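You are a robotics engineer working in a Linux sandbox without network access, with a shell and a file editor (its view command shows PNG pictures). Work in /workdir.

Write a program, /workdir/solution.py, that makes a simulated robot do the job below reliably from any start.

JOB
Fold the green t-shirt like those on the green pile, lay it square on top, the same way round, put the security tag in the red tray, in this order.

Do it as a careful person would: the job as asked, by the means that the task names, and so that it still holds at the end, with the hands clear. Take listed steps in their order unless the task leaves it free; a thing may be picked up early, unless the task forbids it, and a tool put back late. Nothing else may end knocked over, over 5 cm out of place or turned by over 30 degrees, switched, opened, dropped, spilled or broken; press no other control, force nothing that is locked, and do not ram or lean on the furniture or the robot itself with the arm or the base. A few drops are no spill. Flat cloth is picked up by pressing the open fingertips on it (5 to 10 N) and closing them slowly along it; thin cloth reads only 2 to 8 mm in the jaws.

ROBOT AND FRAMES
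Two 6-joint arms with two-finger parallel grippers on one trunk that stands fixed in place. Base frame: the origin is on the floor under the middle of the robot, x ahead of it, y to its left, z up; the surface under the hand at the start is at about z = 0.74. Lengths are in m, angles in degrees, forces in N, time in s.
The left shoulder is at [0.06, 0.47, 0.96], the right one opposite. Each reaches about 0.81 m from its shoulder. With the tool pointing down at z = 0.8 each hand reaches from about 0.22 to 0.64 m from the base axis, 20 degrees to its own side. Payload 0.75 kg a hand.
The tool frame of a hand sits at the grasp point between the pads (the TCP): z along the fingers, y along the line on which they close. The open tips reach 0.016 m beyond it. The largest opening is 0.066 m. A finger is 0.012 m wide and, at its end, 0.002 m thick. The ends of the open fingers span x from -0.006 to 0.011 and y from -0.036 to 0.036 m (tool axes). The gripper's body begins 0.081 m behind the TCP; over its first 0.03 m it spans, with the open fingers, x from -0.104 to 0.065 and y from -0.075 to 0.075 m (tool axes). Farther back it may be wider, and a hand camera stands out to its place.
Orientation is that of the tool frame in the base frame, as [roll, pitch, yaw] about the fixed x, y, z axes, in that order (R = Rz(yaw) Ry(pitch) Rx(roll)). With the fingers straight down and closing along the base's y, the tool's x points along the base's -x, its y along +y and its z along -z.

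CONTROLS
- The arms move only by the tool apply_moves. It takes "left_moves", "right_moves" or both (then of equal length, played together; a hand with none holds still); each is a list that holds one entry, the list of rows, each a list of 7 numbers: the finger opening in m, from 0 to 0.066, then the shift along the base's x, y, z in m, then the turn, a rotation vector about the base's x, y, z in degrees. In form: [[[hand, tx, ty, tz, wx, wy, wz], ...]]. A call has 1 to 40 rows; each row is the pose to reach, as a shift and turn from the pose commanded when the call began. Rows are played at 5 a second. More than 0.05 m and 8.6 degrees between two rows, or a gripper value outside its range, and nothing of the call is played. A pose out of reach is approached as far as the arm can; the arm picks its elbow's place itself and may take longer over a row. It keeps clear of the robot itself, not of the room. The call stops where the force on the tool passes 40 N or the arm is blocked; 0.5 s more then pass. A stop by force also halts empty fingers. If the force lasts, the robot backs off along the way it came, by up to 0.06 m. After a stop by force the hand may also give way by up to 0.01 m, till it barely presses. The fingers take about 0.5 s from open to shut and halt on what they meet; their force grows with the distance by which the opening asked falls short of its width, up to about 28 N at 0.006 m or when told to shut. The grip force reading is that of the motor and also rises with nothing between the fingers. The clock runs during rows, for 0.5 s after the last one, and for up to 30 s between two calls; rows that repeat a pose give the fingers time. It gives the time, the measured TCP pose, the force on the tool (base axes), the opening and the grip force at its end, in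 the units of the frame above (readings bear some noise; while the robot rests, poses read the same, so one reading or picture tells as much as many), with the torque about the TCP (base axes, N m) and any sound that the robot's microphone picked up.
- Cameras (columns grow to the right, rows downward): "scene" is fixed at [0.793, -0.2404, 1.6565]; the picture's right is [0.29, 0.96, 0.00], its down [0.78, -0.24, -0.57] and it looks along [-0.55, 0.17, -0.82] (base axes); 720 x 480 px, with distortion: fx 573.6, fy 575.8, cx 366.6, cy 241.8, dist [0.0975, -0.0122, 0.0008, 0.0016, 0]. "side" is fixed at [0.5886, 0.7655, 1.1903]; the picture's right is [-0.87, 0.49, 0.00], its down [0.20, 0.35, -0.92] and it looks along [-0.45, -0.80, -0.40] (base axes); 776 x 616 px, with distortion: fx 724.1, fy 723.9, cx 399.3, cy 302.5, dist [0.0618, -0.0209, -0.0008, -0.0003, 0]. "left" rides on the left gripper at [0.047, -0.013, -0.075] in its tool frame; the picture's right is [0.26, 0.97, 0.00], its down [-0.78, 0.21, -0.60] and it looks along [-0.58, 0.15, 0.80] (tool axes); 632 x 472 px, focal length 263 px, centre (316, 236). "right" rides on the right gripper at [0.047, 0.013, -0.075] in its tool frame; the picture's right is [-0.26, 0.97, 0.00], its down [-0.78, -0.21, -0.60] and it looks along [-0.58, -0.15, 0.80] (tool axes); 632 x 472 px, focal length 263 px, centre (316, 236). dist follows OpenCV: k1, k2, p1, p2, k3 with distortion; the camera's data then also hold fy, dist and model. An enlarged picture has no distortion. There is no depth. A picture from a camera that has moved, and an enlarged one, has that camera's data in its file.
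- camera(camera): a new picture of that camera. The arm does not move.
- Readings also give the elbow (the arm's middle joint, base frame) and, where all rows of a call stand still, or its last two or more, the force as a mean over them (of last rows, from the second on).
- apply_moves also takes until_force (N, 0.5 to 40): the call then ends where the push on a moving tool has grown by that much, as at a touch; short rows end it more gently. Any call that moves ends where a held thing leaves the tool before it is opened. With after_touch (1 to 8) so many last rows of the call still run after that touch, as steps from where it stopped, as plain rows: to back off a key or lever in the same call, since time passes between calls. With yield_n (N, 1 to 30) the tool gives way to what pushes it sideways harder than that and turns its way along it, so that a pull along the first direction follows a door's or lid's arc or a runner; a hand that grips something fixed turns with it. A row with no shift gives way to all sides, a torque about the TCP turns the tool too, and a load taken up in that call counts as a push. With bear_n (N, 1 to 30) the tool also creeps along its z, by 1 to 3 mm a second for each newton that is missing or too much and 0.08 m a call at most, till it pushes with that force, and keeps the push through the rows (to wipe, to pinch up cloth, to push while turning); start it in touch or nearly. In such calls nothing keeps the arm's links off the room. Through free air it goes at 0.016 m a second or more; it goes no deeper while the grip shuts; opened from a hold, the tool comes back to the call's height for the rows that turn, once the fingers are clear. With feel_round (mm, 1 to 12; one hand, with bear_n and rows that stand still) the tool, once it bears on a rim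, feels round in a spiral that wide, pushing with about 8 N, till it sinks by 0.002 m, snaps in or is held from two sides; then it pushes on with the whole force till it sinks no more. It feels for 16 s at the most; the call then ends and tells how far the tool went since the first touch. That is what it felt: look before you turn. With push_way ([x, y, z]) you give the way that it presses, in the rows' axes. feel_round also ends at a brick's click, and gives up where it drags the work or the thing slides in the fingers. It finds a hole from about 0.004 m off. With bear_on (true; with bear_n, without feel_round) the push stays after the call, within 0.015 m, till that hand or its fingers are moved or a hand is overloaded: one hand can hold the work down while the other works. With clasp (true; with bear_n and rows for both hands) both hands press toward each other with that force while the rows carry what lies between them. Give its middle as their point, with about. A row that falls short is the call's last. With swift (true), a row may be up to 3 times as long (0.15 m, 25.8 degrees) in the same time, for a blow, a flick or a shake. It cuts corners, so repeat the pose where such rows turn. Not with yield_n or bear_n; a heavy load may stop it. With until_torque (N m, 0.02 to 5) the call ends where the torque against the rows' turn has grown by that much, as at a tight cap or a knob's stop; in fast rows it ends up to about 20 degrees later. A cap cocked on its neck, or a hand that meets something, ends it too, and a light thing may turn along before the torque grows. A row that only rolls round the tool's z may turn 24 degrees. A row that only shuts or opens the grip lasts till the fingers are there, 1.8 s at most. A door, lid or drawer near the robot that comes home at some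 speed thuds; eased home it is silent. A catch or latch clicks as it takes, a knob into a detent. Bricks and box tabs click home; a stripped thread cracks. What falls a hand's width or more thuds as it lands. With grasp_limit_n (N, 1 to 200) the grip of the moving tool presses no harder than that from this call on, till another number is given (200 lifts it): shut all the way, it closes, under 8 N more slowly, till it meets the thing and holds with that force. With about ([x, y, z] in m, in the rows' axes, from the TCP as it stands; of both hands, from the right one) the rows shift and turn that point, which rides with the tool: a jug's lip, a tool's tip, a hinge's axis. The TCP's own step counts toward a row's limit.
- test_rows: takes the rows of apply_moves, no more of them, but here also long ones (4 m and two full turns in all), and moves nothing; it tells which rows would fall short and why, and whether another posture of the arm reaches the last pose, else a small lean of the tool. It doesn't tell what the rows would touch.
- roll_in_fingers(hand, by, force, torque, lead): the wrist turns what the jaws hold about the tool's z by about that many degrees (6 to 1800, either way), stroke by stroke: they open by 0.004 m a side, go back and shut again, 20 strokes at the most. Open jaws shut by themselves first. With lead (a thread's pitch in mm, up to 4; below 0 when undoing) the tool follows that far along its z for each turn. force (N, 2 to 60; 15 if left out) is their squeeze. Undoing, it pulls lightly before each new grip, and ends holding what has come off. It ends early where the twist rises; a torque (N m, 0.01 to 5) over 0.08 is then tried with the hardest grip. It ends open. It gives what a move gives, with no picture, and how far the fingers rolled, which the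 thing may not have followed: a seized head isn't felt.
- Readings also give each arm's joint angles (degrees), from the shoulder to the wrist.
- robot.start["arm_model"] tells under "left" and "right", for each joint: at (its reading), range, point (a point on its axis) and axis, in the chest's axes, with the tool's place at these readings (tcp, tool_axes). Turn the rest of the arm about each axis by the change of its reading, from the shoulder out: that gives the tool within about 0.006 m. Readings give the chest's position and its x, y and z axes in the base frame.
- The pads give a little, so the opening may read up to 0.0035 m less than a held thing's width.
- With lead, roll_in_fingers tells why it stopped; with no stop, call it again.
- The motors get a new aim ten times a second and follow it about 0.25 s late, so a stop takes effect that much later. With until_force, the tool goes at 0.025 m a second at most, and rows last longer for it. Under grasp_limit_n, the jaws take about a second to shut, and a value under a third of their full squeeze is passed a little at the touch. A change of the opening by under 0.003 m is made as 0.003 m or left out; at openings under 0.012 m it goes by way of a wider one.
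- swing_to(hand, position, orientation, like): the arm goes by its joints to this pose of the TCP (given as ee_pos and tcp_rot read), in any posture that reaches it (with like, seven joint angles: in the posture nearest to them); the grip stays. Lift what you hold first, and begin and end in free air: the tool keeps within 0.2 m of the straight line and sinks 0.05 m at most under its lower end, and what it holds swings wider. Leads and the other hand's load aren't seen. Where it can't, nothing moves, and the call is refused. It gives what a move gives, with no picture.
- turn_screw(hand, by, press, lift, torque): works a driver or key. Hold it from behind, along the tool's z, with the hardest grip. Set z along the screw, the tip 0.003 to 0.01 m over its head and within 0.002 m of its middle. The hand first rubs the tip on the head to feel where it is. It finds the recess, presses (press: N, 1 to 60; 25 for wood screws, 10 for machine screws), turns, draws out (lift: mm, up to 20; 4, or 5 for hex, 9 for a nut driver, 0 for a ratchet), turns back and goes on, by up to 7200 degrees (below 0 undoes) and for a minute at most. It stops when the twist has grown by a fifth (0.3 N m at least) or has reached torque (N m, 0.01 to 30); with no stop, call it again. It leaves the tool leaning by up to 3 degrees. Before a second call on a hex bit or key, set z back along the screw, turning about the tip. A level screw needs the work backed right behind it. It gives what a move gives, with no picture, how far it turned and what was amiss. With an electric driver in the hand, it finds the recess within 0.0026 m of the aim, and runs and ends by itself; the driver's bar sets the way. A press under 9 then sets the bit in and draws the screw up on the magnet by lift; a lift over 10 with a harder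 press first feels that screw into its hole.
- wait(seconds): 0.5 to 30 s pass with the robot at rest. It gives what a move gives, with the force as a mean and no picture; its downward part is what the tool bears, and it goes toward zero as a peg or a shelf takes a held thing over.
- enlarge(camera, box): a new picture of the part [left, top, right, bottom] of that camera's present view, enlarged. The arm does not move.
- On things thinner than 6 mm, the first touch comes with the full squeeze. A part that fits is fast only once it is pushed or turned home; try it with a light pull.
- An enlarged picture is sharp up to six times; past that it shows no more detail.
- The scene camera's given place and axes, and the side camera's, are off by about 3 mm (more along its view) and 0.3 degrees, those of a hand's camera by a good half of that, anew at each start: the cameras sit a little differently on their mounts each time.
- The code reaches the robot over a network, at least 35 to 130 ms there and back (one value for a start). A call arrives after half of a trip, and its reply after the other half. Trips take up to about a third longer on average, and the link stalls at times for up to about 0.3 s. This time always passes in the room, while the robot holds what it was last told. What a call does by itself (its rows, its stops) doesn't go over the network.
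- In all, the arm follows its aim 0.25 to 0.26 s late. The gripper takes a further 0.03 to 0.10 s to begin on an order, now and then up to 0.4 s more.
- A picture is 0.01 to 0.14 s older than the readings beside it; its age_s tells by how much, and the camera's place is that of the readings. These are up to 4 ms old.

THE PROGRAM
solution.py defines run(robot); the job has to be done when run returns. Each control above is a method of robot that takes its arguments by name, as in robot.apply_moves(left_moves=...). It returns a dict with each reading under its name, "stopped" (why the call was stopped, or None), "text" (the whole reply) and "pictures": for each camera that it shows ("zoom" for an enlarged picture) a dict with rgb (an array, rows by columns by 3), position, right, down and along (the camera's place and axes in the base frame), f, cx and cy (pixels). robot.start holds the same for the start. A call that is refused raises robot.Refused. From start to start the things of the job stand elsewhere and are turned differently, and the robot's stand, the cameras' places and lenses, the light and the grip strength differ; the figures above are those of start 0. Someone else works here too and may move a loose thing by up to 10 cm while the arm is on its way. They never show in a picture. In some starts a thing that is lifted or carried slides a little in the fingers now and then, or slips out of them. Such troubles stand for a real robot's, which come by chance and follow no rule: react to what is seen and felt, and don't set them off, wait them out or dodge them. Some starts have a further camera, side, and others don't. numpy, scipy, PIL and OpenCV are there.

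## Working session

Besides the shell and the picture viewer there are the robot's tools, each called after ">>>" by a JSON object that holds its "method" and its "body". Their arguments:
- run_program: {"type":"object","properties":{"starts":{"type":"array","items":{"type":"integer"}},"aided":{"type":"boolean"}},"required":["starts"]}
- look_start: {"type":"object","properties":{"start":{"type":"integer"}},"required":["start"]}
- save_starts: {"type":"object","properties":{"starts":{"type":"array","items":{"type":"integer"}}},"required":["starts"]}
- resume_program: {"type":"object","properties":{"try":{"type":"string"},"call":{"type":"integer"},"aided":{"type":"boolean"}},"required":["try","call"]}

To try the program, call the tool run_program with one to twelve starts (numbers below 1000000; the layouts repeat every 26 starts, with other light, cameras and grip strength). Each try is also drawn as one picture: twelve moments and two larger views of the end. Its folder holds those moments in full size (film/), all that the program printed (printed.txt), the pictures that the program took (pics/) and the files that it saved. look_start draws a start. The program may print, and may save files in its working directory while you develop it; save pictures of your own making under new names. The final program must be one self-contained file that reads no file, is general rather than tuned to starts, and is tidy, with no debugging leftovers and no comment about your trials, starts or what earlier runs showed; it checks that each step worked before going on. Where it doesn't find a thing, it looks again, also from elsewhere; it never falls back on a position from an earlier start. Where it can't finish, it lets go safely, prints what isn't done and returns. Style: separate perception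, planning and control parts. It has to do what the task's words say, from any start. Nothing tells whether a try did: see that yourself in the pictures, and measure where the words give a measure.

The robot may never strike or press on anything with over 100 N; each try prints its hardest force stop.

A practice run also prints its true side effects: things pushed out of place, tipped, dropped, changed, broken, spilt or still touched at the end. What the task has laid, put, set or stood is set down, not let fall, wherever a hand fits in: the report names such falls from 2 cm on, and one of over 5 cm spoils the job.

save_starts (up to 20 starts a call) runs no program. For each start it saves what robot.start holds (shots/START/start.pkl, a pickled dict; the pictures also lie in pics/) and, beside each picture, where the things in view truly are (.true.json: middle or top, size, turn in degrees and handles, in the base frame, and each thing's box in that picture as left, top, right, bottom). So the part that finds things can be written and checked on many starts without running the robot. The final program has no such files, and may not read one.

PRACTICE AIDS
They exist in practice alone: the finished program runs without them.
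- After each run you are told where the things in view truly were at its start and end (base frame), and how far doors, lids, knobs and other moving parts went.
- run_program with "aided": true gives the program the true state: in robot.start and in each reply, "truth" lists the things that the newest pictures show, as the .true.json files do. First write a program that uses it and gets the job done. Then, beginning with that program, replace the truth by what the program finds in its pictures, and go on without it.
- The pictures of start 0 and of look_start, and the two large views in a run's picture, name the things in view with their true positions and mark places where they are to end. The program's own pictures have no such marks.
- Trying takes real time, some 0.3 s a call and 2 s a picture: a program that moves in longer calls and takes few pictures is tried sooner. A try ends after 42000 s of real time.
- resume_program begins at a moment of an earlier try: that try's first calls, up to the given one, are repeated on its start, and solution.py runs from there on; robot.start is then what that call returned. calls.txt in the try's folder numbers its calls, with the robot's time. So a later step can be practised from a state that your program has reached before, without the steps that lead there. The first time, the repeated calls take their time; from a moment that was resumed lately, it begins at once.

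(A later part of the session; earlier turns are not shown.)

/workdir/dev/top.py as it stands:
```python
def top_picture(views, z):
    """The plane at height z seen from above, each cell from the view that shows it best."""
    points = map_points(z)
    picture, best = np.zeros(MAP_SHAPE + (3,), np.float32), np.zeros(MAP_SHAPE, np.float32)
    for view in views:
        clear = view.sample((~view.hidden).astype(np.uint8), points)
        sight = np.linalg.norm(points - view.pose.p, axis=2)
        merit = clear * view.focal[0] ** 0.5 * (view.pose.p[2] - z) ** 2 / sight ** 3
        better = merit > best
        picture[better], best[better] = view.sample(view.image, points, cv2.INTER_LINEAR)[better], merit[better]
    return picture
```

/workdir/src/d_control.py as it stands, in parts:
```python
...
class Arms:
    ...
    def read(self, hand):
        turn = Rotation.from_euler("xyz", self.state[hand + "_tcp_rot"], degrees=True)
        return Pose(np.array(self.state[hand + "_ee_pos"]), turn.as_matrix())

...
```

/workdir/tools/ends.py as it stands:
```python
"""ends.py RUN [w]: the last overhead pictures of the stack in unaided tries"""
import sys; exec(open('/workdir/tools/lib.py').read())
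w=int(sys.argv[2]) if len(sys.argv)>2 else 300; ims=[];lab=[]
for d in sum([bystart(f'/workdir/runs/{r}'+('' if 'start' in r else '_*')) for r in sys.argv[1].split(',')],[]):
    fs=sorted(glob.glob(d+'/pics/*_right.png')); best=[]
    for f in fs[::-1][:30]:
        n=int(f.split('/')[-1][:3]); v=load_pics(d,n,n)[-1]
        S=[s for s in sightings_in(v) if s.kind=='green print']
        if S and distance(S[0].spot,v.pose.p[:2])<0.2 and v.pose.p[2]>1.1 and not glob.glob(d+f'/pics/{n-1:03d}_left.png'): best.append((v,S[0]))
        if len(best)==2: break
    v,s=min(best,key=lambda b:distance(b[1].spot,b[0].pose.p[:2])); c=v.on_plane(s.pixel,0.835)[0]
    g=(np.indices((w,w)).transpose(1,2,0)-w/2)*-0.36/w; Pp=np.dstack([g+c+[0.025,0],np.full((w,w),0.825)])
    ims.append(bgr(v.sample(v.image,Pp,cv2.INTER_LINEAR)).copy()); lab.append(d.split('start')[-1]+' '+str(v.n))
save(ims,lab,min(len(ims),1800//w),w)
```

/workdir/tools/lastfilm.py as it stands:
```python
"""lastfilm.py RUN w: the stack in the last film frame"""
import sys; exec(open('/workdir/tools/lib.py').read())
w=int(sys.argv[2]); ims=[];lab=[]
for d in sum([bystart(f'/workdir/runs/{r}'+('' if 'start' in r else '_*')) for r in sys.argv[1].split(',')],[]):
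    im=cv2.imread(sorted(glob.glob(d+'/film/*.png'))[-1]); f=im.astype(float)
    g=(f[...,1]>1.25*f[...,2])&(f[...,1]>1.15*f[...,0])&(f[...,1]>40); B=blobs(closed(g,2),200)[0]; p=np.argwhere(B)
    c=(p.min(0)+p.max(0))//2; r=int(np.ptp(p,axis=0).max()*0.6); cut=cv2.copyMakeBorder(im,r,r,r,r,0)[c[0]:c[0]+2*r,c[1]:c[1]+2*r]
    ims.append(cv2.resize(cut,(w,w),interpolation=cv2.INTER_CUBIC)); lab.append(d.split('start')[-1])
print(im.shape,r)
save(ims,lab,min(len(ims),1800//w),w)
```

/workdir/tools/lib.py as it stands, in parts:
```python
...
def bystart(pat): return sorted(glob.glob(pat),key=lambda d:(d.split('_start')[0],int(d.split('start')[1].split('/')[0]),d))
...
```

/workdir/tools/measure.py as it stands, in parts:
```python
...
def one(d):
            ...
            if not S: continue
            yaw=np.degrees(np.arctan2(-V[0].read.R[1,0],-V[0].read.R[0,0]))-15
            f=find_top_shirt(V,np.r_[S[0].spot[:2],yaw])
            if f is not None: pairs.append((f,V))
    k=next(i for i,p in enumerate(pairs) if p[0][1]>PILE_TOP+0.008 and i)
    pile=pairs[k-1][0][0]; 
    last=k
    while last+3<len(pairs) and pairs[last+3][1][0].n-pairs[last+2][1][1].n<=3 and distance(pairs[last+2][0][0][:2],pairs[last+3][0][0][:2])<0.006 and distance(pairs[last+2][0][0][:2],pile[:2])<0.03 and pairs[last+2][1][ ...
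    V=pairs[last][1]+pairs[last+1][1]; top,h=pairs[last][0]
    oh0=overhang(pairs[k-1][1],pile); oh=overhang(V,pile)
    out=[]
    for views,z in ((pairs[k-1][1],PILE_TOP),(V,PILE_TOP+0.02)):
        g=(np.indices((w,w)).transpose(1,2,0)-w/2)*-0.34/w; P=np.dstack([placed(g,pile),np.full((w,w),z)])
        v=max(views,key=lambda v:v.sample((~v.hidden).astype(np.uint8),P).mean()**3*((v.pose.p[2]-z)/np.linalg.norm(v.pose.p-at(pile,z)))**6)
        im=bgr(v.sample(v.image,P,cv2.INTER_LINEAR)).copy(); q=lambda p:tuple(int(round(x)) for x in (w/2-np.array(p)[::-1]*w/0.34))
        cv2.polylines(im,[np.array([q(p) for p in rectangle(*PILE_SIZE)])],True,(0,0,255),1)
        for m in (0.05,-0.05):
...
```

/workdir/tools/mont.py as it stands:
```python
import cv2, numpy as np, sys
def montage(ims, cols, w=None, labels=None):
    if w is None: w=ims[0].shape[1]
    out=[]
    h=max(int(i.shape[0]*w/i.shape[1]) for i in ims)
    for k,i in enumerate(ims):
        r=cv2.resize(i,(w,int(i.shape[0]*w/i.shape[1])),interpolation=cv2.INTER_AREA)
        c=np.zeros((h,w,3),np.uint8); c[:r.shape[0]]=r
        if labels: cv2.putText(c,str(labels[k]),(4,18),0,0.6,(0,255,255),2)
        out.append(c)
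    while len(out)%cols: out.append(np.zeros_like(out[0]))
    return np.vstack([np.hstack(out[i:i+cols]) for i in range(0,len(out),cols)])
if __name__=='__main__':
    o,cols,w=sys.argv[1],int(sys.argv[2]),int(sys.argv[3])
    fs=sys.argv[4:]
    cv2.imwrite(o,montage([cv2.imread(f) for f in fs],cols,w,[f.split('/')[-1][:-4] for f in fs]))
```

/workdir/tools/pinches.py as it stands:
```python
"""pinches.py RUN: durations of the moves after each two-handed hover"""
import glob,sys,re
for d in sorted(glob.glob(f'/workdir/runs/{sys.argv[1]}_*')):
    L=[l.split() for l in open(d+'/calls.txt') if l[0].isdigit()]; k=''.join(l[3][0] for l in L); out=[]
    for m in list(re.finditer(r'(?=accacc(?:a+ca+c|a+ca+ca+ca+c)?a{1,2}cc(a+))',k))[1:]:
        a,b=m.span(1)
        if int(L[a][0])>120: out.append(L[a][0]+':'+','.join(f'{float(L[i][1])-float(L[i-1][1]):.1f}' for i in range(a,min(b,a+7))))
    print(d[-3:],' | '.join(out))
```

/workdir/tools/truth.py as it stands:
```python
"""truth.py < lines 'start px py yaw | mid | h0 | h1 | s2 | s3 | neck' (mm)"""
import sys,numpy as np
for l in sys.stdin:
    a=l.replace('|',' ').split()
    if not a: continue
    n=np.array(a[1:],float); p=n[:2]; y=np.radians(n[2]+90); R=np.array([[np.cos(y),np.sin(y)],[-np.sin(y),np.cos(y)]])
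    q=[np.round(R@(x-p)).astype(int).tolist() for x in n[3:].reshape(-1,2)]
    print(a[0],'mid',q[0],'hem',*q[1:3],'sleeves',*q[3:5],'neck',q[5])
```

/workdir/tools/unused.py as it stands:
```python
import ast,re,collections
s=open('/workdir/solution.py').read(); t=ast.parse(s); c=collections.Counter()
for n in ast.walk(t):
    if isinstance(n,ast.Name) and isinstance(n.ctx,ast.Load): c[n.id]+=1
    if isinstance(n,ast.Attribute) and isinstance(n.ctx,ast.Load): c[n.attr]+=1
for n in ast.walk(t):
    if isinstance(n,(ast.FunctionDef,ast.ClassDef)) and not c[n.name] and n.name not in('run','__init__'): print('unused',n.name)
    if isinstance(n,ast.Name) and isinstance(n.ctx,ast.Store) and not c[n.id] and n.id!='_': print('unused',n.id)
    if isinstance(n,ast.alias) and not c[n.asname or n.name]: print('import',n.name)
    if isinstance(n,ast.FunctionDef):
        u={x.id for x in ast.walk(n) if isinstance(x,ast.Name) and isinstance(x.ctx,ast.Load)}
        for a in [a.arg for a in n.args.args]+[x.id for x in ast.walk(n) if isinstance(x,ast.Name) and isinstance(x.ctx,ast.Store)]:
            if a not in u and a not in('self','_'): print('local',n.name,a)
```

>>> {"method": "run_program", "body": {"starts": [356,361,362,363,364,366,367,368,370,372,375,376]}}

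```text
start 356: the program ran to its end; ended at 560 s after 351 calls; force stops 0; side effects: none; picture: runs/045_start356/film.png
truly, at the start (base frame, m): green t-shirt middle [0.373, 0.032, 0.768], its own corners (two of the hem, then the upper outer ends) [[0.418, -0.032, 0.742], [0.334, 0.016, 0.741], [0.444, 0.083, 0.741], [0.422, 0.043, 0.777]], the middle of its top edge [0.413, 0.052, 0.769], 22% lying open; security tag middle [0.314, -0.277, 0.751], turned 151.0 degrees; red tray top [0.455, 0.27, 0.744], turned 51.0 degrees; folded green t-shirt middle [0.395, -0.454, 0.792], turned -84.0 degrees; folded green t-shirt middle [0.401, -0.455, 0.771], turned -83.0 degrees; folded green t-shirt middle [0.406, -0.45, 0.75], turned -85.0 degrees; red tray middle [0.455, 0.27, 0.755], turned -129.0 degrees
truly, at the end (base frame, m): green t-shirt middle [0.365, -0.457, 0.816], its own corners (two of the hem, then the upper outer ends) [[0.447, -0.405, 0.812], [0.454, -0.509, 0.807], [0.387, -0.417, 0.829], [0.401, -0.499, 0.816]], the middle of its top edge [0.489, -0.461, 0.804], 29% lying open; security tag middle [0.453, 0.269, 0.755], turned -157.0 degrees; red tray top [0.456, 0.27, 0.744], turned 52.0 degrees; folded green t-shirt middle [0.376, -0.461, 0.792], turned -88.0 degrees; folded green t-shirt middle [0.387, -0.46, 0.771], turned -86.0 degrees; folded green t-shirt middle [0.393, -0.456, 0.75], turned -89.0 degrees; red tray middle [0.456, 0.27, 0.755], turned -128.0 degrees

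start 361: the program ran to its end; ended at 573 s after 354 calls; force stops 0; side effects: none; picture: runs/045_start361/film.png
truly, at the start (base frame, m): green t-shirt middle [0.485, -0.194, 0.768], its own corners (two of the hem, then the upper outer ends) [[0.526, -0.26, 0.742], [0.445, -0.209, 0.741], [0.558, -0.147, 0.741], [0.534, -0.186, 0.776]], the middle of its top edge [0.525, -0.176, 0.769], 22% lying open; security tag middle [0.296, -0.434, 0.751], turned 156.0 degrees; red tray top [0.353, 0.057, 0.744], turned 73.0 degrees; red tray middle [0.353, 0.057, 0.755], turned -107.0 degrees; folded green t-shirt middle [0.541, -0.501, 0.792], turned -98.0 degrees; folded green t-shirt middle [0.543, -0.513, 0.771], turned -97.0 degrees; folded green t-shirt middle [0.549, -0.51, 0.75], turned -100.0 degrees
truly, at the end (base frame, m): green t-shirt middle [0.512, -0.509, 0.816], its own corners (two of the hem, then the upper outer ends) [[0.623, -0.502, 0.812], [0.587, -0.586, 0.808], [0.56, -0.522, 0.819], [0.546, -0.482, 0.811]], the middle of its top edge [0.617, -0.533, 0.806], 27% lying open; security tag middle [0.357, 0.061, 0.755], turned 143.0 degrees; red tray top [0.353, 0.053, 0.744], turned 73.0 degrees; folded green t-shirt middle [0.524, -0.514, 0.792], turned -104.0 degrees; folded green t-shirt middle [0.525, -0.522, 0.771], turned -101.0 degrees; folded green t-shirt middle [0.529, -0.516, 0.75], turned -103.0 degrees

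start 362: the program ran to its end; ended at 551 s after 329 calls; force stops 0; side effects: none; picture: runs/045_start362/film.png
truly, at the start (base frame, m): green t-shirt middle [0.452, 0.067, 0.768], its own corners (two of the hem, then the upper outer ends) [[0.49, -0.001, 0.742], [0.412, 0.055, 0.741], [0.528, 0.111, 0.741], [0.502, 0.073, 0.777]], the middle of its top edge [0.494, 0.083, 0.769], 22% lying open; security tag middle [0.258, -0.436, 0.751], turned -49.0 degrees; red tray top [0.371, 0.301, 0.744], turned 87.0 degrees; folded green t-shirt middle [0.452, -0.36, 0.792], turned -61.0 degrees; folded green t-shirt middle [0.458, -0.369, 0.771], turned -60.0 degrees; folded green t-shirt middle [0.46, -0.361, 0.75], turned -63.0 degrees; red tray middle [0.371, 0.301, 0.755], turned -93.0 degrees
truly, at the end (base frame, m): green t-shirt middle [0.434, -0.38, 0.816], its own corners (two of the hem, then the upper outer ends) [[0.519, -0.3, 0.812], [0.506, -0.411, 0.808], [0.47, -0.346, 0.825], [0.481, -0.392, 0.811]], the middle of its top edge [0.545, -0.33, 0.802], 29% lying open; security tag middle [0.373, 0.299, 0.755], turned 30.0 degrees; red tray top [0.374, 0.299, 0.744], turned 88.0 degrees; folded green t-shirt middle [0.436, -0.37, 0.792], turned -67.0 degrees; folded green t-shirt middle [0.444, -0.374, 0.771], turned -65.0 degrees; red tray middle [0.374, 0.299, 0.755], turned -92.0 degrees; folded green t-shirt middle [0.447, -0.366, 0.75], turned -67.0 degrees

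start 363: the program ran to its end; ended at 591 s after 373 calls; force stops 0; side effects: none; picture: runs/045_start363/film.png
truly, at the start (base frame, m): green t-shirt middle [0.445, 0.062, 0.768], its own corners (two of the hem, then the upper outer ends) [[0.504, 0.011, 0.742], [0.411, 0.036, 0.741], [0.5, 0.129, 0.741], [0.489, 0.084, 0.776]], the middle of its top edge [0.478, 0.091, 0.769], 22% lying open; security tag middle [0.318, -0.341, 0.751], turned 46.0 degrees; red tray top [0.385, 0.257, 0.744], turned 126.0 degrees; red tray middle [0.385, 0.257, 0.755], turned -54.0 degrees; folded green t-shirt middle [0.524, -0.428, 0.792], turned -118.0 degrees; folded green t-shirt middle [0.522, -0.432, 0.771], turned -116.0 degrees; folded green t-shirt middle [0.529, -0.429, 0.75], turned -119.0 degrees
truly, at the end (base frame, m): green t-shirt middle [0.516, -0.415, 0.815], its own corners (two of the hem, then the upper outer ends) [[0.598, -0.446, 0.808], [0.557, -0.549, 0.806], [0.538, -0.394, 0.821], [0.592, -0.405, 0.816]], the middle of its top edge [0.599, -0.486, 0.805], 28% lying open; security tag middle [0.389, 0.26, 0.755], turned 60.0 degrees; red tray top [0.39, 0.259, 0.744], turned 126.0 degrees; folded green t-shirt middle [0.517, -0.42, 0.792], turned -123.0 degrees; folded green t-shirt middle [0.515, -0.419, 0.771], turned -120.0 degrees; red tray middle [0.39, 0.259, 0.755], turned -54.0 degrees; folded green t-shirt middle [0.519, -0.414, 0.75], turned -122.0 degrees

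start 364: the program ran to its end; ended at 544 s after 330 calls; force stops 0; side effects: none; picture: runs/045_start364/film.png
truly, at the start (base frame, m): green t-shirt middle [0.485, 0.009, 0.768], its own corners (two of the hem, then the upper outer ends) [[0.538, -0.048, 0.742], [0.448, -0.013, 0.741], [0.547, 0.069, 0.741], [0.531, 0.026, 0.777]], the middle of its top edge [0.521, 0.034, 0.769], 22% lying open; security tag middle [0.309, -0.449, 0.751], turned 12.0 degrees; red tray top [0.339, 0.314, 0.744], turned 105.0 degrees; folded green t-shirt middle [0.516, -0.397, 0.792], turned -78.0 degrees; red tray middle [0.339, 0.314, 0.755], turned -75.0 degrees; folded green t-shirt middle [0.522, -0.399, 0.771], turned -77.0 degrees; folded green t-shirt middle [0.527, -0.391, 0.75], turned -79.0 degrees
truly, at the end (base frame, m): green t-shirt middle [0.498, -0.399, 0.816], its own corners (two of the hem, then the upper outer ends) [[0.587, -0.357, 0.809], [0.561, -0.444, 0.813], [0.524, -0.396, 0.827], [0.556, -0.342, 0.813]], the middle of its top edge [0.609, -0.372, 0.801], 29% lying open; security tag middle [0.339, 0.312, 0.755], turned 27.0 degrees; red tray top [0.34, 0.313, 0.744], turned 105.0 degrees; folded green t-shirt middle [0.498, -0.398, 0.792], turned -78.0 degrees; red tray middle [0.34, 0.313, 0.755], turned -75.0 degrees; folded green t-shirt middle [0.504, -0.395, 0.771], turned -76.0 degrees; folded green t-shirt middle [0.508, -0.387, 0.75], turned -78.0 degrees

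start 366: the program ran to its end; ended at 599 s after 365 calls; force stops 0; side effects: none; picture: runs/045_start366/film.png
truly, at the start (base frame, m): green t-shirt middle [0.466, -0.165, 0.768], its own corners (two of the hem, then the upper outer ends) [[0.532, -0.205, 0.742], [0.437, -0.196, 0.741], [0.51, -0.089, 0.741], [0.506, -0.135, 0.776]], the middle of its top edge [0.494, -0.13, 0.769], 22% lying open; security tag middle [0.322, -0.432, 0.751], turned 81.0 degrees; red tray top [0.49, 0.141, 0.744], turned 120.0 degrees; red tray middle [0.49, 0.141, 0.755], turned -60.0 degrees; folded green t-shirt middle [0.567, -0.529, 0.792], turned -106.0 degrees; folded green t-shirt middle [0.567, -0.541, 0.771], turned -105.0 degrees; folded green t-shirt middle [0.574, -0.535, 0.75], turned -107.0 degrees
truly, at the end (base frame, m): green t-shirt middle [0.542, -0.525, 0.816], its own corners (two of the hem, then the upper outer ends) [[0.645, -0.502, 0.807], [0.603, -0.596, 0.814], [0.534, -0.579, 0.814], [0.584, -0.503, 0.818]], the middle of its top edge [0.662, -0.56, 0.803], 29% lying open; security tag middle [0.49, 0.139, 0.755], turned 81.0 degrees; red tray top [0.488, 0.139, 0.744], turned 120.0 degrees; folded green t-shirt middle [0.553, -0.527, 0.792], turned -106.0 degrees; folded green t-shirt middle [0.554, -0.534, 0.771], turned -104.0 degrees; folded green t-shirt middle [0.558, -0.529, 0.75], turned -106.0 degrees

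start 367: the program ran to its end; ended at 568 s after 369 calls; force stops 0; side effects: none; picture: runs/045_start367/film.png
truly, at the start (base frame, m): green t-shirt middle [0.411, -0.118, 0.768], its own corners (two of the hem, then the upper outer ends) [[0.479, -0.155, 0.742], [0.383, -0.15, 0.741], [0.453, -0.041, 0.741], [0.45, -0.087, 0.776]], the middle of its top edge [0.438, -0.082, 0.769], 22% lying open; security tag middle [0.325, -0.407, 0.751], turned 148.0 degrees; red tray top [0.354, 0.108, 0.744], turned 69.0 degrees; red tray middle [0.354, 0.108, 0.755], turned -111.0 degrees; folded green t-shirt middle [0.504, -0.589, 0.792], turned -76.0 degrees; folded green t-shirt middle [0.51, -0.592, 0.771], turned -74.0 degrees; folded green t-shirt middle [0.514, -0.583, 0.75], turned -77.0 degrees
truly, at the end (base frame, m): green t-shirt middle [0.486, -0.584, 0.816], its own corners (two of the hem, then the upper outer ends) [[0.565, -0.51, 0.807], [0.568, -0.609, 0.809], [0.533, -0.582, 0.825], [0.532, -0.527, 0.818]], the middle of its top edge [0.604, -0.555, 0.803], 29% lying open; security tag middle [0.358, 0.105, 0.755], turned 149.0 degrees; red tray top [0.36, 0.105, 0.744], turned 69.0 degrees; folded green t-shirt middle [0.495, -0.591, 0.792], turned -79.0 degrees; folded green t-shirt middle [0.502, -0.584, 0.771], turned -77.0 degrees; folded green t-shirt middle [0.506, -0.575, 0.75], turned -78.0 degrees; red tray middle [0.36, 0.105, 0.755], turned -111.0 degrees

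start 368: the program ran to its end; ended at 573 s after 364 calls; force stops 0; side effects: none; picture: runs/045_start368/film.png
truly, at the start (base frame, m): green t-shirt middle [0.431, -0.163, 0.768], its own corners (two of the hem, then the upper outer ends) [[0.469, -0.231, 0.742], [0.391, -0.175, 0.741], [0.507, -0.12, 0.741], [0.481, -0.157, 0.777]], the middle of its top edge [0.473, -0.147, 0.769], 22% lying open; security tag middle [0.274, -0.598, 0.751], turned 174.0 degrees; red tray top [0.476, 0.201, 0.744], turned 64.0 degrees; folded green t-shirt middle [0.489, -0.501, 0.792], turned -76.0 degrees; folded green t-shirt middle [0.495, -0.504, 0.771], turned -75.0 degrees; folded green t-shirt middle [0.499, -0.495, 0.75], turned -77.0 degrees; red tray middle [0.476, 0.201, 0.755], turned -116.0 degrees
truly, at the end (base frame, m): green t-shirt middle [0.464, -0.522, 0.815], its own corners (two of the hem, then the upper outer ends) [[0.554, -0.419, 0.813], [0.547, -0.591, 0.807], [0.478, -0.532, 0.813], [0.499, -0.484, 0.822]], the middle of its top edge [0.58, -0.495, 0.804], 31% lying open; security tag middle [0.47, 0.199, 0.755], turned 158.0 degrees; red tray top [0.473, 0.201, 0.744], turned 64.0 degrees; folded green t-shirt middle [0.476, -0.519, 0.792], turned -80.0 degrees; folded green t-shirt middle [0.483, -0.513, 0.771], turned -79.0 degrees; folded green t-shirt middle [0.486, -0.507, 0.75], turned -80.0 degrees; red tray middle [0.473, 0.201, 0.755], turned -116.0 degrees

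start 370: the program ran to its end; ended at 529 s after 318 calls; force stops 0; side effects: none; picture: runs/045_start370/film.png
truly, at the start (base frame, m): green t-shirt middle [0.47, 0.168, 0.768], its own corners (two of the hem, then the upper outer ends) [[0.502, 0.097, 0.742], [0.428, 0.158, 0.741], [0.548, 0.205, 0.741], [0.52, 0.169, 0.776]], the middle of its top edge [0.512, 0.18, 0.769], 22% lying open; security tag middle [0.277, -0.376, 0.751], turned -47.0 degrees; red tray top [0.494, 0.425, 0.744], turned 79.0 degrees; red tray middle [0.494, 0.425, 0.755], turned -101.0 degrees; folded green t-shirt middle [0.559, -0.206, 0.792], turned -71.0 degrees; folded green t-shirt middle [0.565, -0.213, 0.771], turned -70.0 degrees; folded green t-shirt middle [0.569, -0.203, 0.75], turned -72.0 degrees; folded blue t-shirt middle [0.79, 0.535, 0.812], turned -90.0 degrees
truly, at the end (base frame, m): green t-shirt middle [0.55, -0.206, 0.816], its own corners (two of the hem, then the upper outer ends) [[0.608, -0.109, 0.807], [0.66, -0.241, 0.812], [0.622, -0.215, 0.828], [0.572, -0.197, 0.824]], the middle of its top edge [0.659, -0.168, 0.804], 29% lying open; security tag middle [0.493, 0.423, 0.755], turned -47.0 degrees; red tray top [0.494, 0.425, 0.744], turned 79.0 degrees; red tray middle [0.494, 0.425, 0.755], turned -101.0 degrees; folded green t-shirt middle [0.557, -0.208, 0.792], turned -73.0 degrees; folded green t-shirt middle [0.558, -0.208, 0.771], turned -71.0 degrees; folded green t-shirt middle [0.555, -0.201, 0.75], turned -72.0 degrees

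start 372: the program ran to its end; ended at 487 s after 299 calls; force stops 0; side effects: none; picture: runs/045_start372/film.png
truly, at the start (base frame, m): green t-shirt middle [0.489, 0.224, 0.768], its own corners (two of the hem, then the upper outer ends) [[0.527, 0.156, 0.742], [0.448, 0.212, 0.741], [0.565, 0.268, 0.741], [0.539, 0.23, 0.776]], the middle of its top edge [0.531, 0.24, 0.769], 22% lying open; security tag middle [0.479, -0.377, 0.751], turned -50.0 degrees; red tray top [0.498, 0.407, 0.744], turned 112.0 degrees; folded green t-shirt middle [0.531, -0.17, 0.792], turned -99.0 degrees; folded green t-shirt middle [0.533, -0.183, 0.771], turned -98.0 degrees; folded green t-shirt middle [0.539, -0.179, 0.75], turned -100.0 degrees
truly, at the end (base frame, m): green t-shirt middle [0.511, -0.156, 0.816], its own corners (two of the hem, then the upper outer ends) [[0.611, -0.111, 0.807], [0.568, -0.237, 0.816], [0.581, -0.164, 0.819], [0.555, -0.122, 0.825]], the middle of its top edge [0.632, -0.162, 0.801], 30% lying open; security tag middle [0.492, 0.403, 0.755], turned -5.0 degrees; red tray top [0.494, 0.405, 0.744], turned 112.0 degrees; red tray middle [0.494, 0.405, 0.755], turned -68.0 degrees; folded green t-shirt middle [0.516, -0.152, 0.792], turned -92.0 degrees; folded green t-shirt middle [0.517, -0.16, 0.771], turned -91.0 degrees; folded green t-shirt middle [0.519, -0.156, 0.75], turned -92.0 degrees

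start 375: the program ran to its end; ended at 562 s after 351 calls; force stops 0; side effects: none; picture: runs/045_start375/film.png
truly, at the start (base frame, m): green t-shirt middle [0.515, -0.09, 0.768], its own corners (two of the hem, then the upper outer ends) [[0.562, -0.152, 0.742], [0.476, -0.108, 0.741], [0.584, -0.037, 0.741], [0.563, -0.078, 0.777]], the middle of its top edge [0.554, -0.069, 0.769], 22% lying open; security tag middle [0.329, -0.282, 0.751], turned -108.0 degrees; red tray top [0.39, 0.236, 0.744], turned 113.0 degrees; red tray middle [0.39, 0.236, 0.755], turned -67.0 degrees; folded green t-shirt middle [0.622, -0.377, 0.792], turned -73.0 degrees
truly, at the end (base frame, m): green t-shirt middle [0.594, -0.373, 0.815], its own corners (two of the hem, then the upper outer ends) [[0.686, -0.261, 0.81], [0.664, -0.439, 0.809], [0.641, -0.408, 0.813], [0.66, -0.346, 0.813]], the middle of its top edge [0.713, -0.34, 0.802], 30% lying open; security tag middle [0.391, 0.236, 0.755], turned -108.0 degrees; red tray top [0.392, 0.237, 0.744], turned 113.0 degrees; red tray middle [0.392, 0.237, 0.755], turned -67.0 degrees; folded green t-shirt middle [0.6, -0.367, 0.792], turned -77.0 degrees; folded green t-shirt middle [0.604, -0.365, 0.771], turned -75.0 degrees; folded green t-shirt middle [0.606, -0.357, 0.75], turned -77.0 degrees

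start 376: the program ran to its end; ended at 572 s after 352 calls; force stops 0; side effects: none; picture: runs/045_start376/film.png
truly, at the start (base frame, m): green t-shirt middle [0.549, 0.164, 0.768], its own corners (two of the hem, then the upper outer ends) [[0.62, 0.132, 0.742], [0.524, 0.13, 0.741], [0.584, 0.244, 0.741], [0.586, 0.198, 0.776]], the middle of its top edge [0.573, 0.201, 0.769], 22% lying open; security tag middle [0.458, -0.169, 0.751], turned 28.0 degrees; red tray top [0.464, 0.42, 0.744], turned 76.0 degrees; red tray middle [0.464, 0.42, 0.755], turned -104.0 degrees; folded green t-shirt middle [0.554, -0.339, 0.792], turned -72.0 degrees; folded green t-shirt middle [0.56, -0.345, 0.771], turned -71.0 degrees; folded green t-shirt middle [0.563, -0.335, 0.75], turned -74.0 degrees
truly, at the end (base frame, m): green t-shirt middle [0.527, -0.338, 0.816], its own corners (two of the hem, then the upper outer ends) [[0.617, -0.261, 0.811], [0.615, -0.374, 0.81], [0.556, -0.312, 0.826], [0.534, -0.319, 0.807]], the middle of its top edge [0.638, -0.3, 0.804], 28% lying open; security tag middle [0.46, 0.419, 0.755], turned 29.0 degrees; red tray top [0.46, 0.421, 0.744], turned 76.0 degrees; red tray middle [0.46, 0.421, 0.755], turned -104.0 degrees; folded green t-shirt middle [0.548, -0.341, 0.792], turned -76.0 degrees; folded green t-shirt middle [0.552, -0.342, 0.771], turned -74.0 degrees; folded green t-shirt middle [0.555, -0.333, 0.75], turned -75.0 degrees
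```

```bash
cd /workdir; cat runs/045_*/printed.txt; python3 tools/truth.py <<'E'
356 376 -461 -88 365 -457 447 -405 454 -509 387 -417 401 -499 489 -461
361 524 -514 -104 512 -509 623 -502 587 -586 560 -522 546 -482 617 -533
362 436 -370 -67 434 -380 519 -300 506 -411 470 -346 481 -392 545 -330
363 517 -420 -123 516 -415 598 -446 557 -549 538 -394 592 -405 599 -486
364 498 -398 -78 498 -399 587 -357 561 -444 524 -396 556 -342 609 -372
366 553 -527 -106 542 -525 645 -502 603 -596 534 -579 584 -503 662 -560
367 495 -591 -79 486 -584 565 -510 568 -609 533 -582 532 -527 604 -555
368 476 -519 -80 464 -522 554 -419 547 -591 478 -532 499 -484 580 -495
370 557 -208 -73 550 -206 608 -109 660 -241 622 -215 572 -197 659 -168
372 516 -152 -92 511 -156 611 -111 568 -237 581 -164 555 -122 632 -162
375 600 -367 -77 594 -373 686 -261 664 -439 641 -408 660 -346 713 -340
376 548 -341 -76 527 -338 617 -261 615 -374 556 -312 534 -319 638 -300
E
python3 - <<'E'
s=open('/workdir/tools/measure.py').read()
s=s.replace("V=pairs[last][1]+pairs[last+1][1];","V=pairs[last][1]+(pairs[last+1][1] if last+1<len(pairs) and pairs[last+1][1][0].n-pairs[last][1][1].n<=3 else []);")
open('/workdir/tools/measure.py','w').write(s)
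E
python3 tools/measure.py 045 440 | cut -c1-85; python3 tools/pinches.py 045 | sed 's/ | [0-9]*:[0-9.]*\b\( \|$\)/ /g' | cut -c1-120
```

```text
356 mid [-11, 4] hem [73, 53] [76, -51] sleeves [13, 44] [24, -39] neck [113, -4]
361 mid [-13, 2] hem [93, 36] [79, -55] sleeves [37, 1] [14, 36] neck [95, 4]
362 mid [-6, -8] hem [104, 32] [48, -65] sleeves [41, 9] [33, -38] neck [116, -6]
363 mid [-4, 4] hem [82, 22] [104, -86] sleeves [3, 33] [55, 53] neck [105, -11]
364 mid [0, -1] hem [96, 22] [52, -58] sleeves [26, -3] [68, 43] neck [114, 2]
366 mid [-11, -1] hem [82, 49] [67, -53] sleeves [-4, -55] [23, 32] neck [114, -2]
367 mid [-7, 9] hem [84, 66] [68, -32] sleeves [39, 2] [49, 56] neck [114, 15]
368 mid [-12, -1] hem [94, 85] [57, -83] sleeves [0, -13] [29, 30] neck [107, 6]
370 mid [-6, 4] hem [78, 80] [89, -62] sleeves [60, -26] [18, 6] neck [109, 8]
372 mid [-5, -4] hem [94, 44] [55, -83] sleeves [65, -10] [38, 31] neck [116, -6]
375 mid [-7, -4] hem [108, 84] [46, -85] sleeves [31, -49] [63, 7] neck [116, 1]
376 mid [-20, 8] hem [86, 61] [57, -48] sleeves [15, 26] [-8, 25] neck [97, 18]
356 cal 0.51 pics 265 287 squared 0 top in pile [19. -1. -2.] collar -5 height 30 ove
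361 cal 0.32 pics 265 287 squared 0 top in pile [ 7. 18.  1.] collar 19 height 39 ove
362 cal 0.34 pics 239 261 squared 0 top in pile [ 22. -13.  -9.] collar -30 height 37
363 cal 0.40 pics 266 288 squared 0 top in pile [12. -5. -8.] collar -21 height 33 ov
364 cal 0.35 pics 247 269 squared 0 top in pile [20.  4. -4.] collar -3 height 35 ove
366 cal 0.37 pics 263 287 squared 0 top in pile [17. -1. -2.] collar -6 height 33 ove
367 cal 0.45 pics 262 284 squared 0 top in pile [22. 10.  0.] collar 11 height 32 ove
368 cal 0.33 pics 259 281 squared 0 top in pile [15.  2. -1.] collar -0 height 29 ove
370 cal 0.37 pics 239 262 squared 0 top in pile [17.  8.  2.] collar 13 height 35 ove
372 cal 0.46 pics 227 250 squared 0 top in pile [23. -6. -6.] collar -17 height 33 ov
375 cal 0.40 pics 251 274 squared 0 top in pile [19.  8. -5.] collar -2 height 32 ove
376 cal 0.35 pics 285 306 squared 0 top in pile [ 7. 12.  1.] collar 14 height 39 ove
356 187:1.0,1.0,7.4,5.9,2.7,2.4 | 238:1.1,1.1,3.6,6.7,1.0,1.0,4.1
361 192:1.2,1.1,7.6,5.9,2.6,2.3,0.8 | 235:1.0,1.0,2.8,6.5,1.1,1.0,3.8 | 321:4.2 | 354:4.0
362 169:1.1,1.3,8.2,6.1,1.9,2.1,0.8 | 212:1.1,1.2,8.0,7.1,1.0,1.2,4.0
363 196:1.0,1.2,8.3,5.8,1.8,2.1 | 238:1.0,1.2,2.7,6.7,0.9,1.0,3.7
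364 176:1.1,1.0,7.2,5.8,2.3,2.5 | 219:1.0,1.4,7.8,6.7,1.0,4.0,3.0
366 180:1.0,1.1,7.8,6.1,2.3,2.2,0.8 | 233:1.1,1.2,7.3,6.6,1.1,1.1,4.1 | 308:4.2 | 338:3.9 | 365:4.0
367 190:1.0,1.1,7.2,5.9,2.3,2.4 | 234:1.0,1.1,7.4,7.0,0.9,1.0,4.0 | 307:4.0 | 341:3.9 | 369:3.8
368 187:1.0,1.2,7.4,5.9,2.2,2.3 | 230:1.0,0.9,2.6,6.8,1.0,0.9,3.8 | 296:4.7 | 361:1.8 
370 169:1.2,1.3,7.8,5.9,2.3,2.2 | 211:1.1,1.0,3.5,6.9,1.1,1.0,4.1
372 200:1.0,1.4,7.5,6.8,1.1,1.0,4.0
375 223:1.0,1.2,6.9,2.2,6.9,1.0,1.0
376 201:1.2,1.0,7.2,5.8,7.1,2.2 | 254:1.0,1.2,3.0,6.8,1.0,1.0,4.0
```

View /workdir/view/a.png

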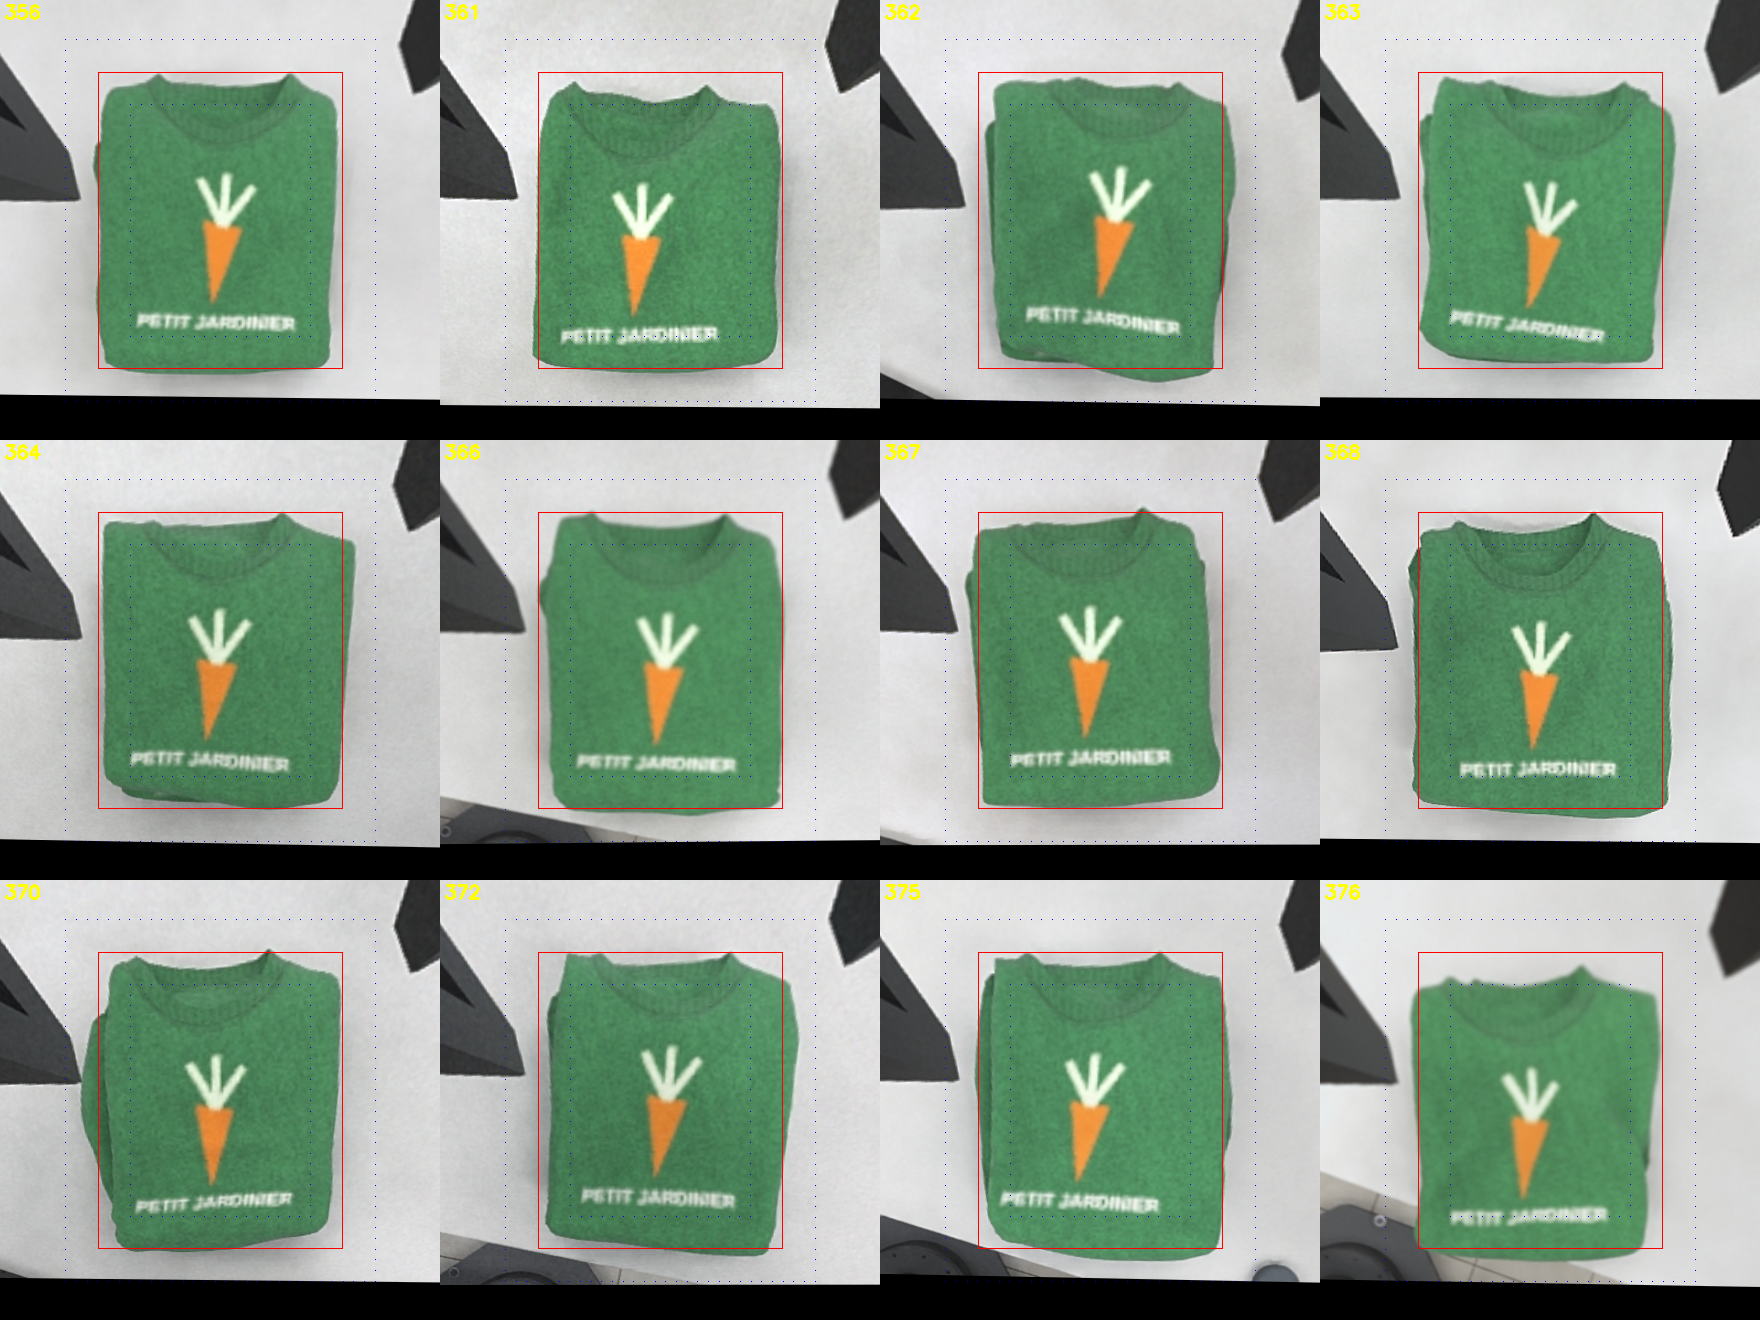

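```bash
cd /workdir && python3 tools/ends.py 045 300 && cp view/a.png view/b.png && python3 tools/lastfilm.py 045 300 && cp view/a.png view/c.png && python3 tools/packs.py 045 225 && python3 - <<'E'
import cv2,numpy as np
cv2.imwrite('/workdir/view/a.png',np.vstack([cv2.imread(f'/workdir/view/{n}.png') for n in 'bca']))
E
```

```text
Traceback (most recent call last):
  File "/workdir/tools/lastfilm.py", line 6, in <module>
    g=(f[...,1]>1.25*f[...,2])&(f[...,1]>1.15*f[...,0])&(f[...,1]>40); B=blobs(closed(g,2),200)[0]; p=np.argwhere(B)
                                                                         ~~~~~~~~~~~~~~~~~~~~~~^^^
IndexError: list index out of range
```

View /workdir/view/a.png

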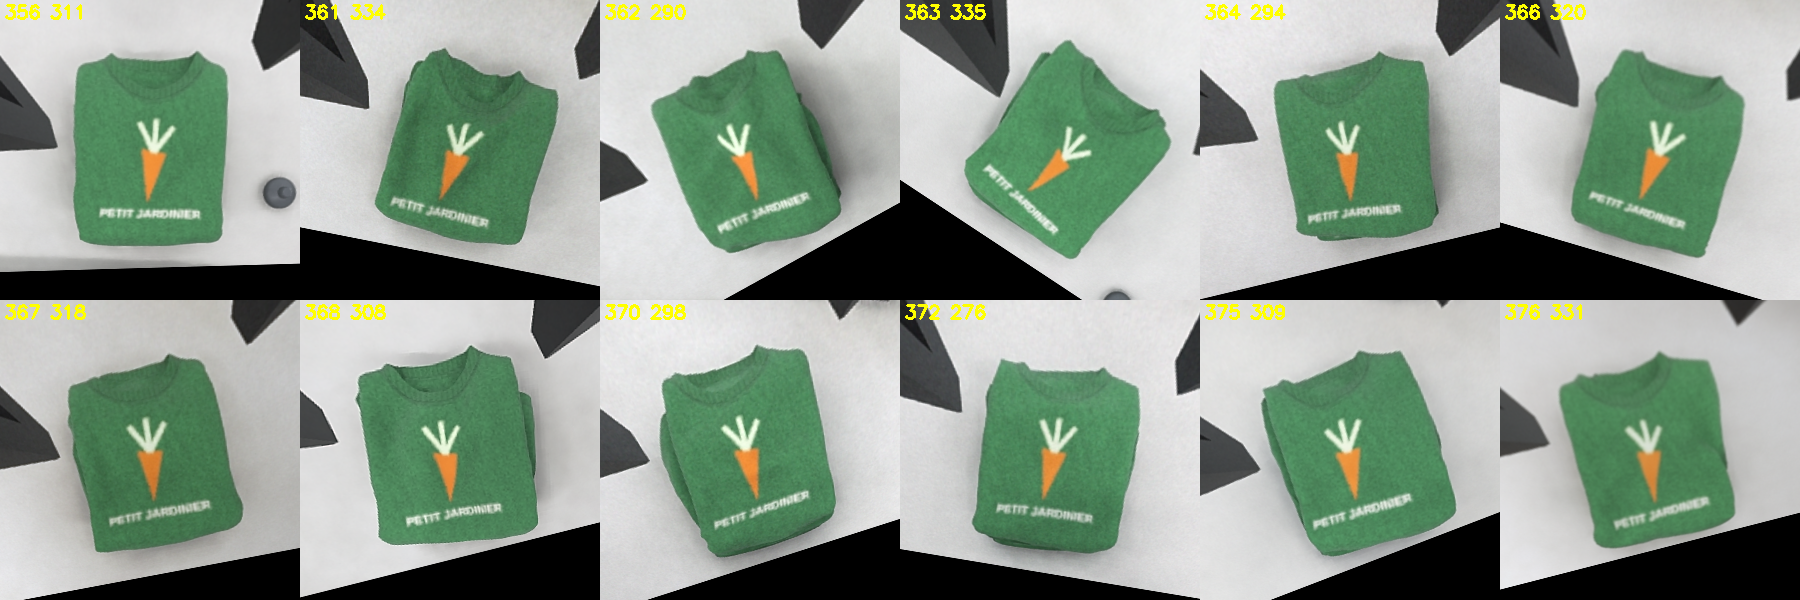

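```bash
cd /workdir && python3 tools/packs.py 045 225 && python3 - <<'E'
exec(open('/workdir/tools/lib.py').read())
ds=bystart('/workdir/runs/045_*')
c=montage([cv2.imread(sorted(glob.glob(d+'/film/*.png'))[-1]) for d in ds],6,300,[d[-3:] for d in ds])
cv2.imwrite('/workdir/view/a.png',np.vstack([c,cv2.imread('/workdir/view/a.png')]))
E
```

```text
356  [223] [208. 182.]  [246] [215. 179.]
361  [232] [214. 189.]  [254] [213. 187.]
362  [206] [213. 186.]  [228] [219. 182.]
363  [234] [207. 181.]  [256] [208. 178.]
364  [213] [212. 178.]  [236] [215. 176.]
366  [220] [207. 181.]  [253] [213. 175.]
367  [240] [215. 186.]  [251] [220. 186.]
368  [225] [207. 196.]  [248] [193. 209.]
370  [206] [207. 179.]  [228] [213. 170.]
372  [194] [208. 188.]  [216] [180. 217.]
375  [218] [207. 187.]  [240] [212. 182.]
376  [252] [209. 188.]  [274] [215. 184.]
```

View /workdir/view/a.png

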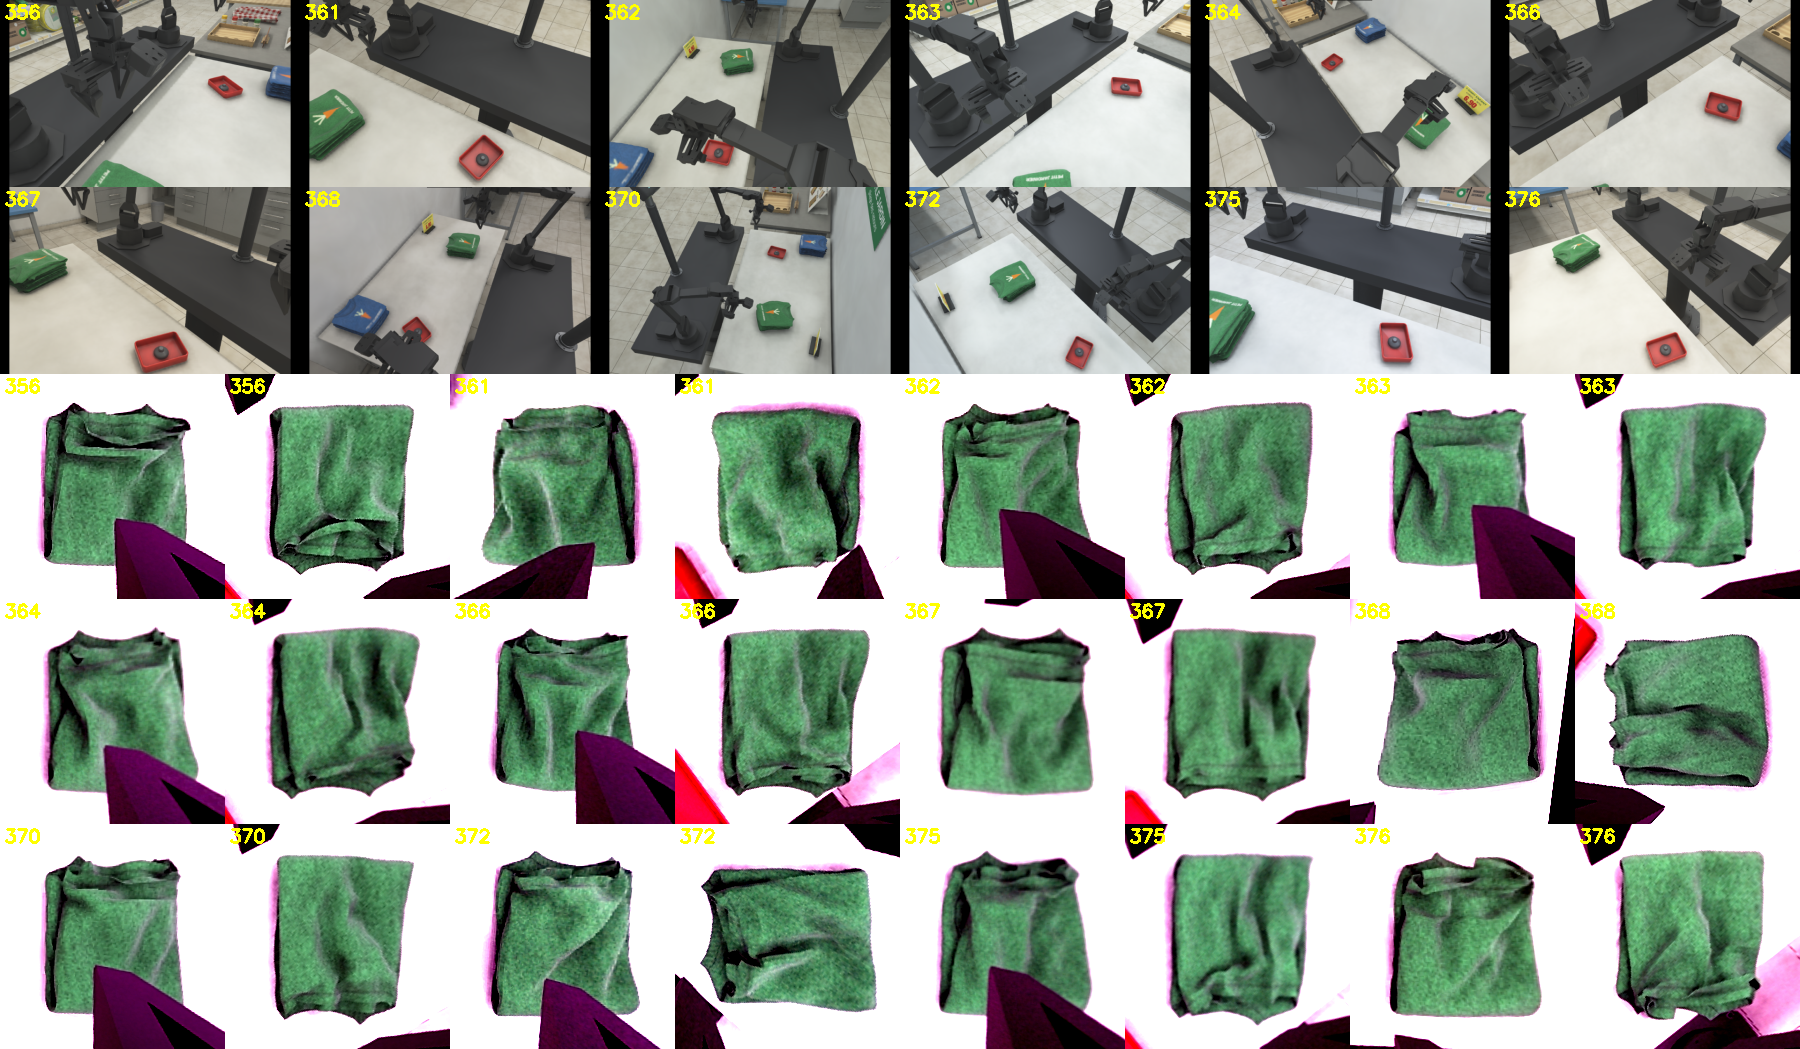

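```bash
cd /workdir && cmp solution.py runs/045_start376/solution.py && echo same; python3 -m py_compile solution.py && python3 tools/unused.py; grep -n "^import\|^from" solution.py; grep -niE "open\(|truth|trace|debug|pickle|imwrite|trial|earlier run|start [0-9]|todo" solution.py; grep -n "print(" solution.py; wc -l solution.py
```

```text
same
2:import re
3:from collections import namedtuple
4:from itertools import product
6:import cv2
7:import numpy as np
8:from scipy import ndimage
9:from scipy.optimize import least_squares
10:from scipy.spatial.transform import Rotation
2107:        print(f"Stopped: {trouble}")
2110:        print("Not done:", "; ".join(sorted(job.undone)))
2110 solution.py
```

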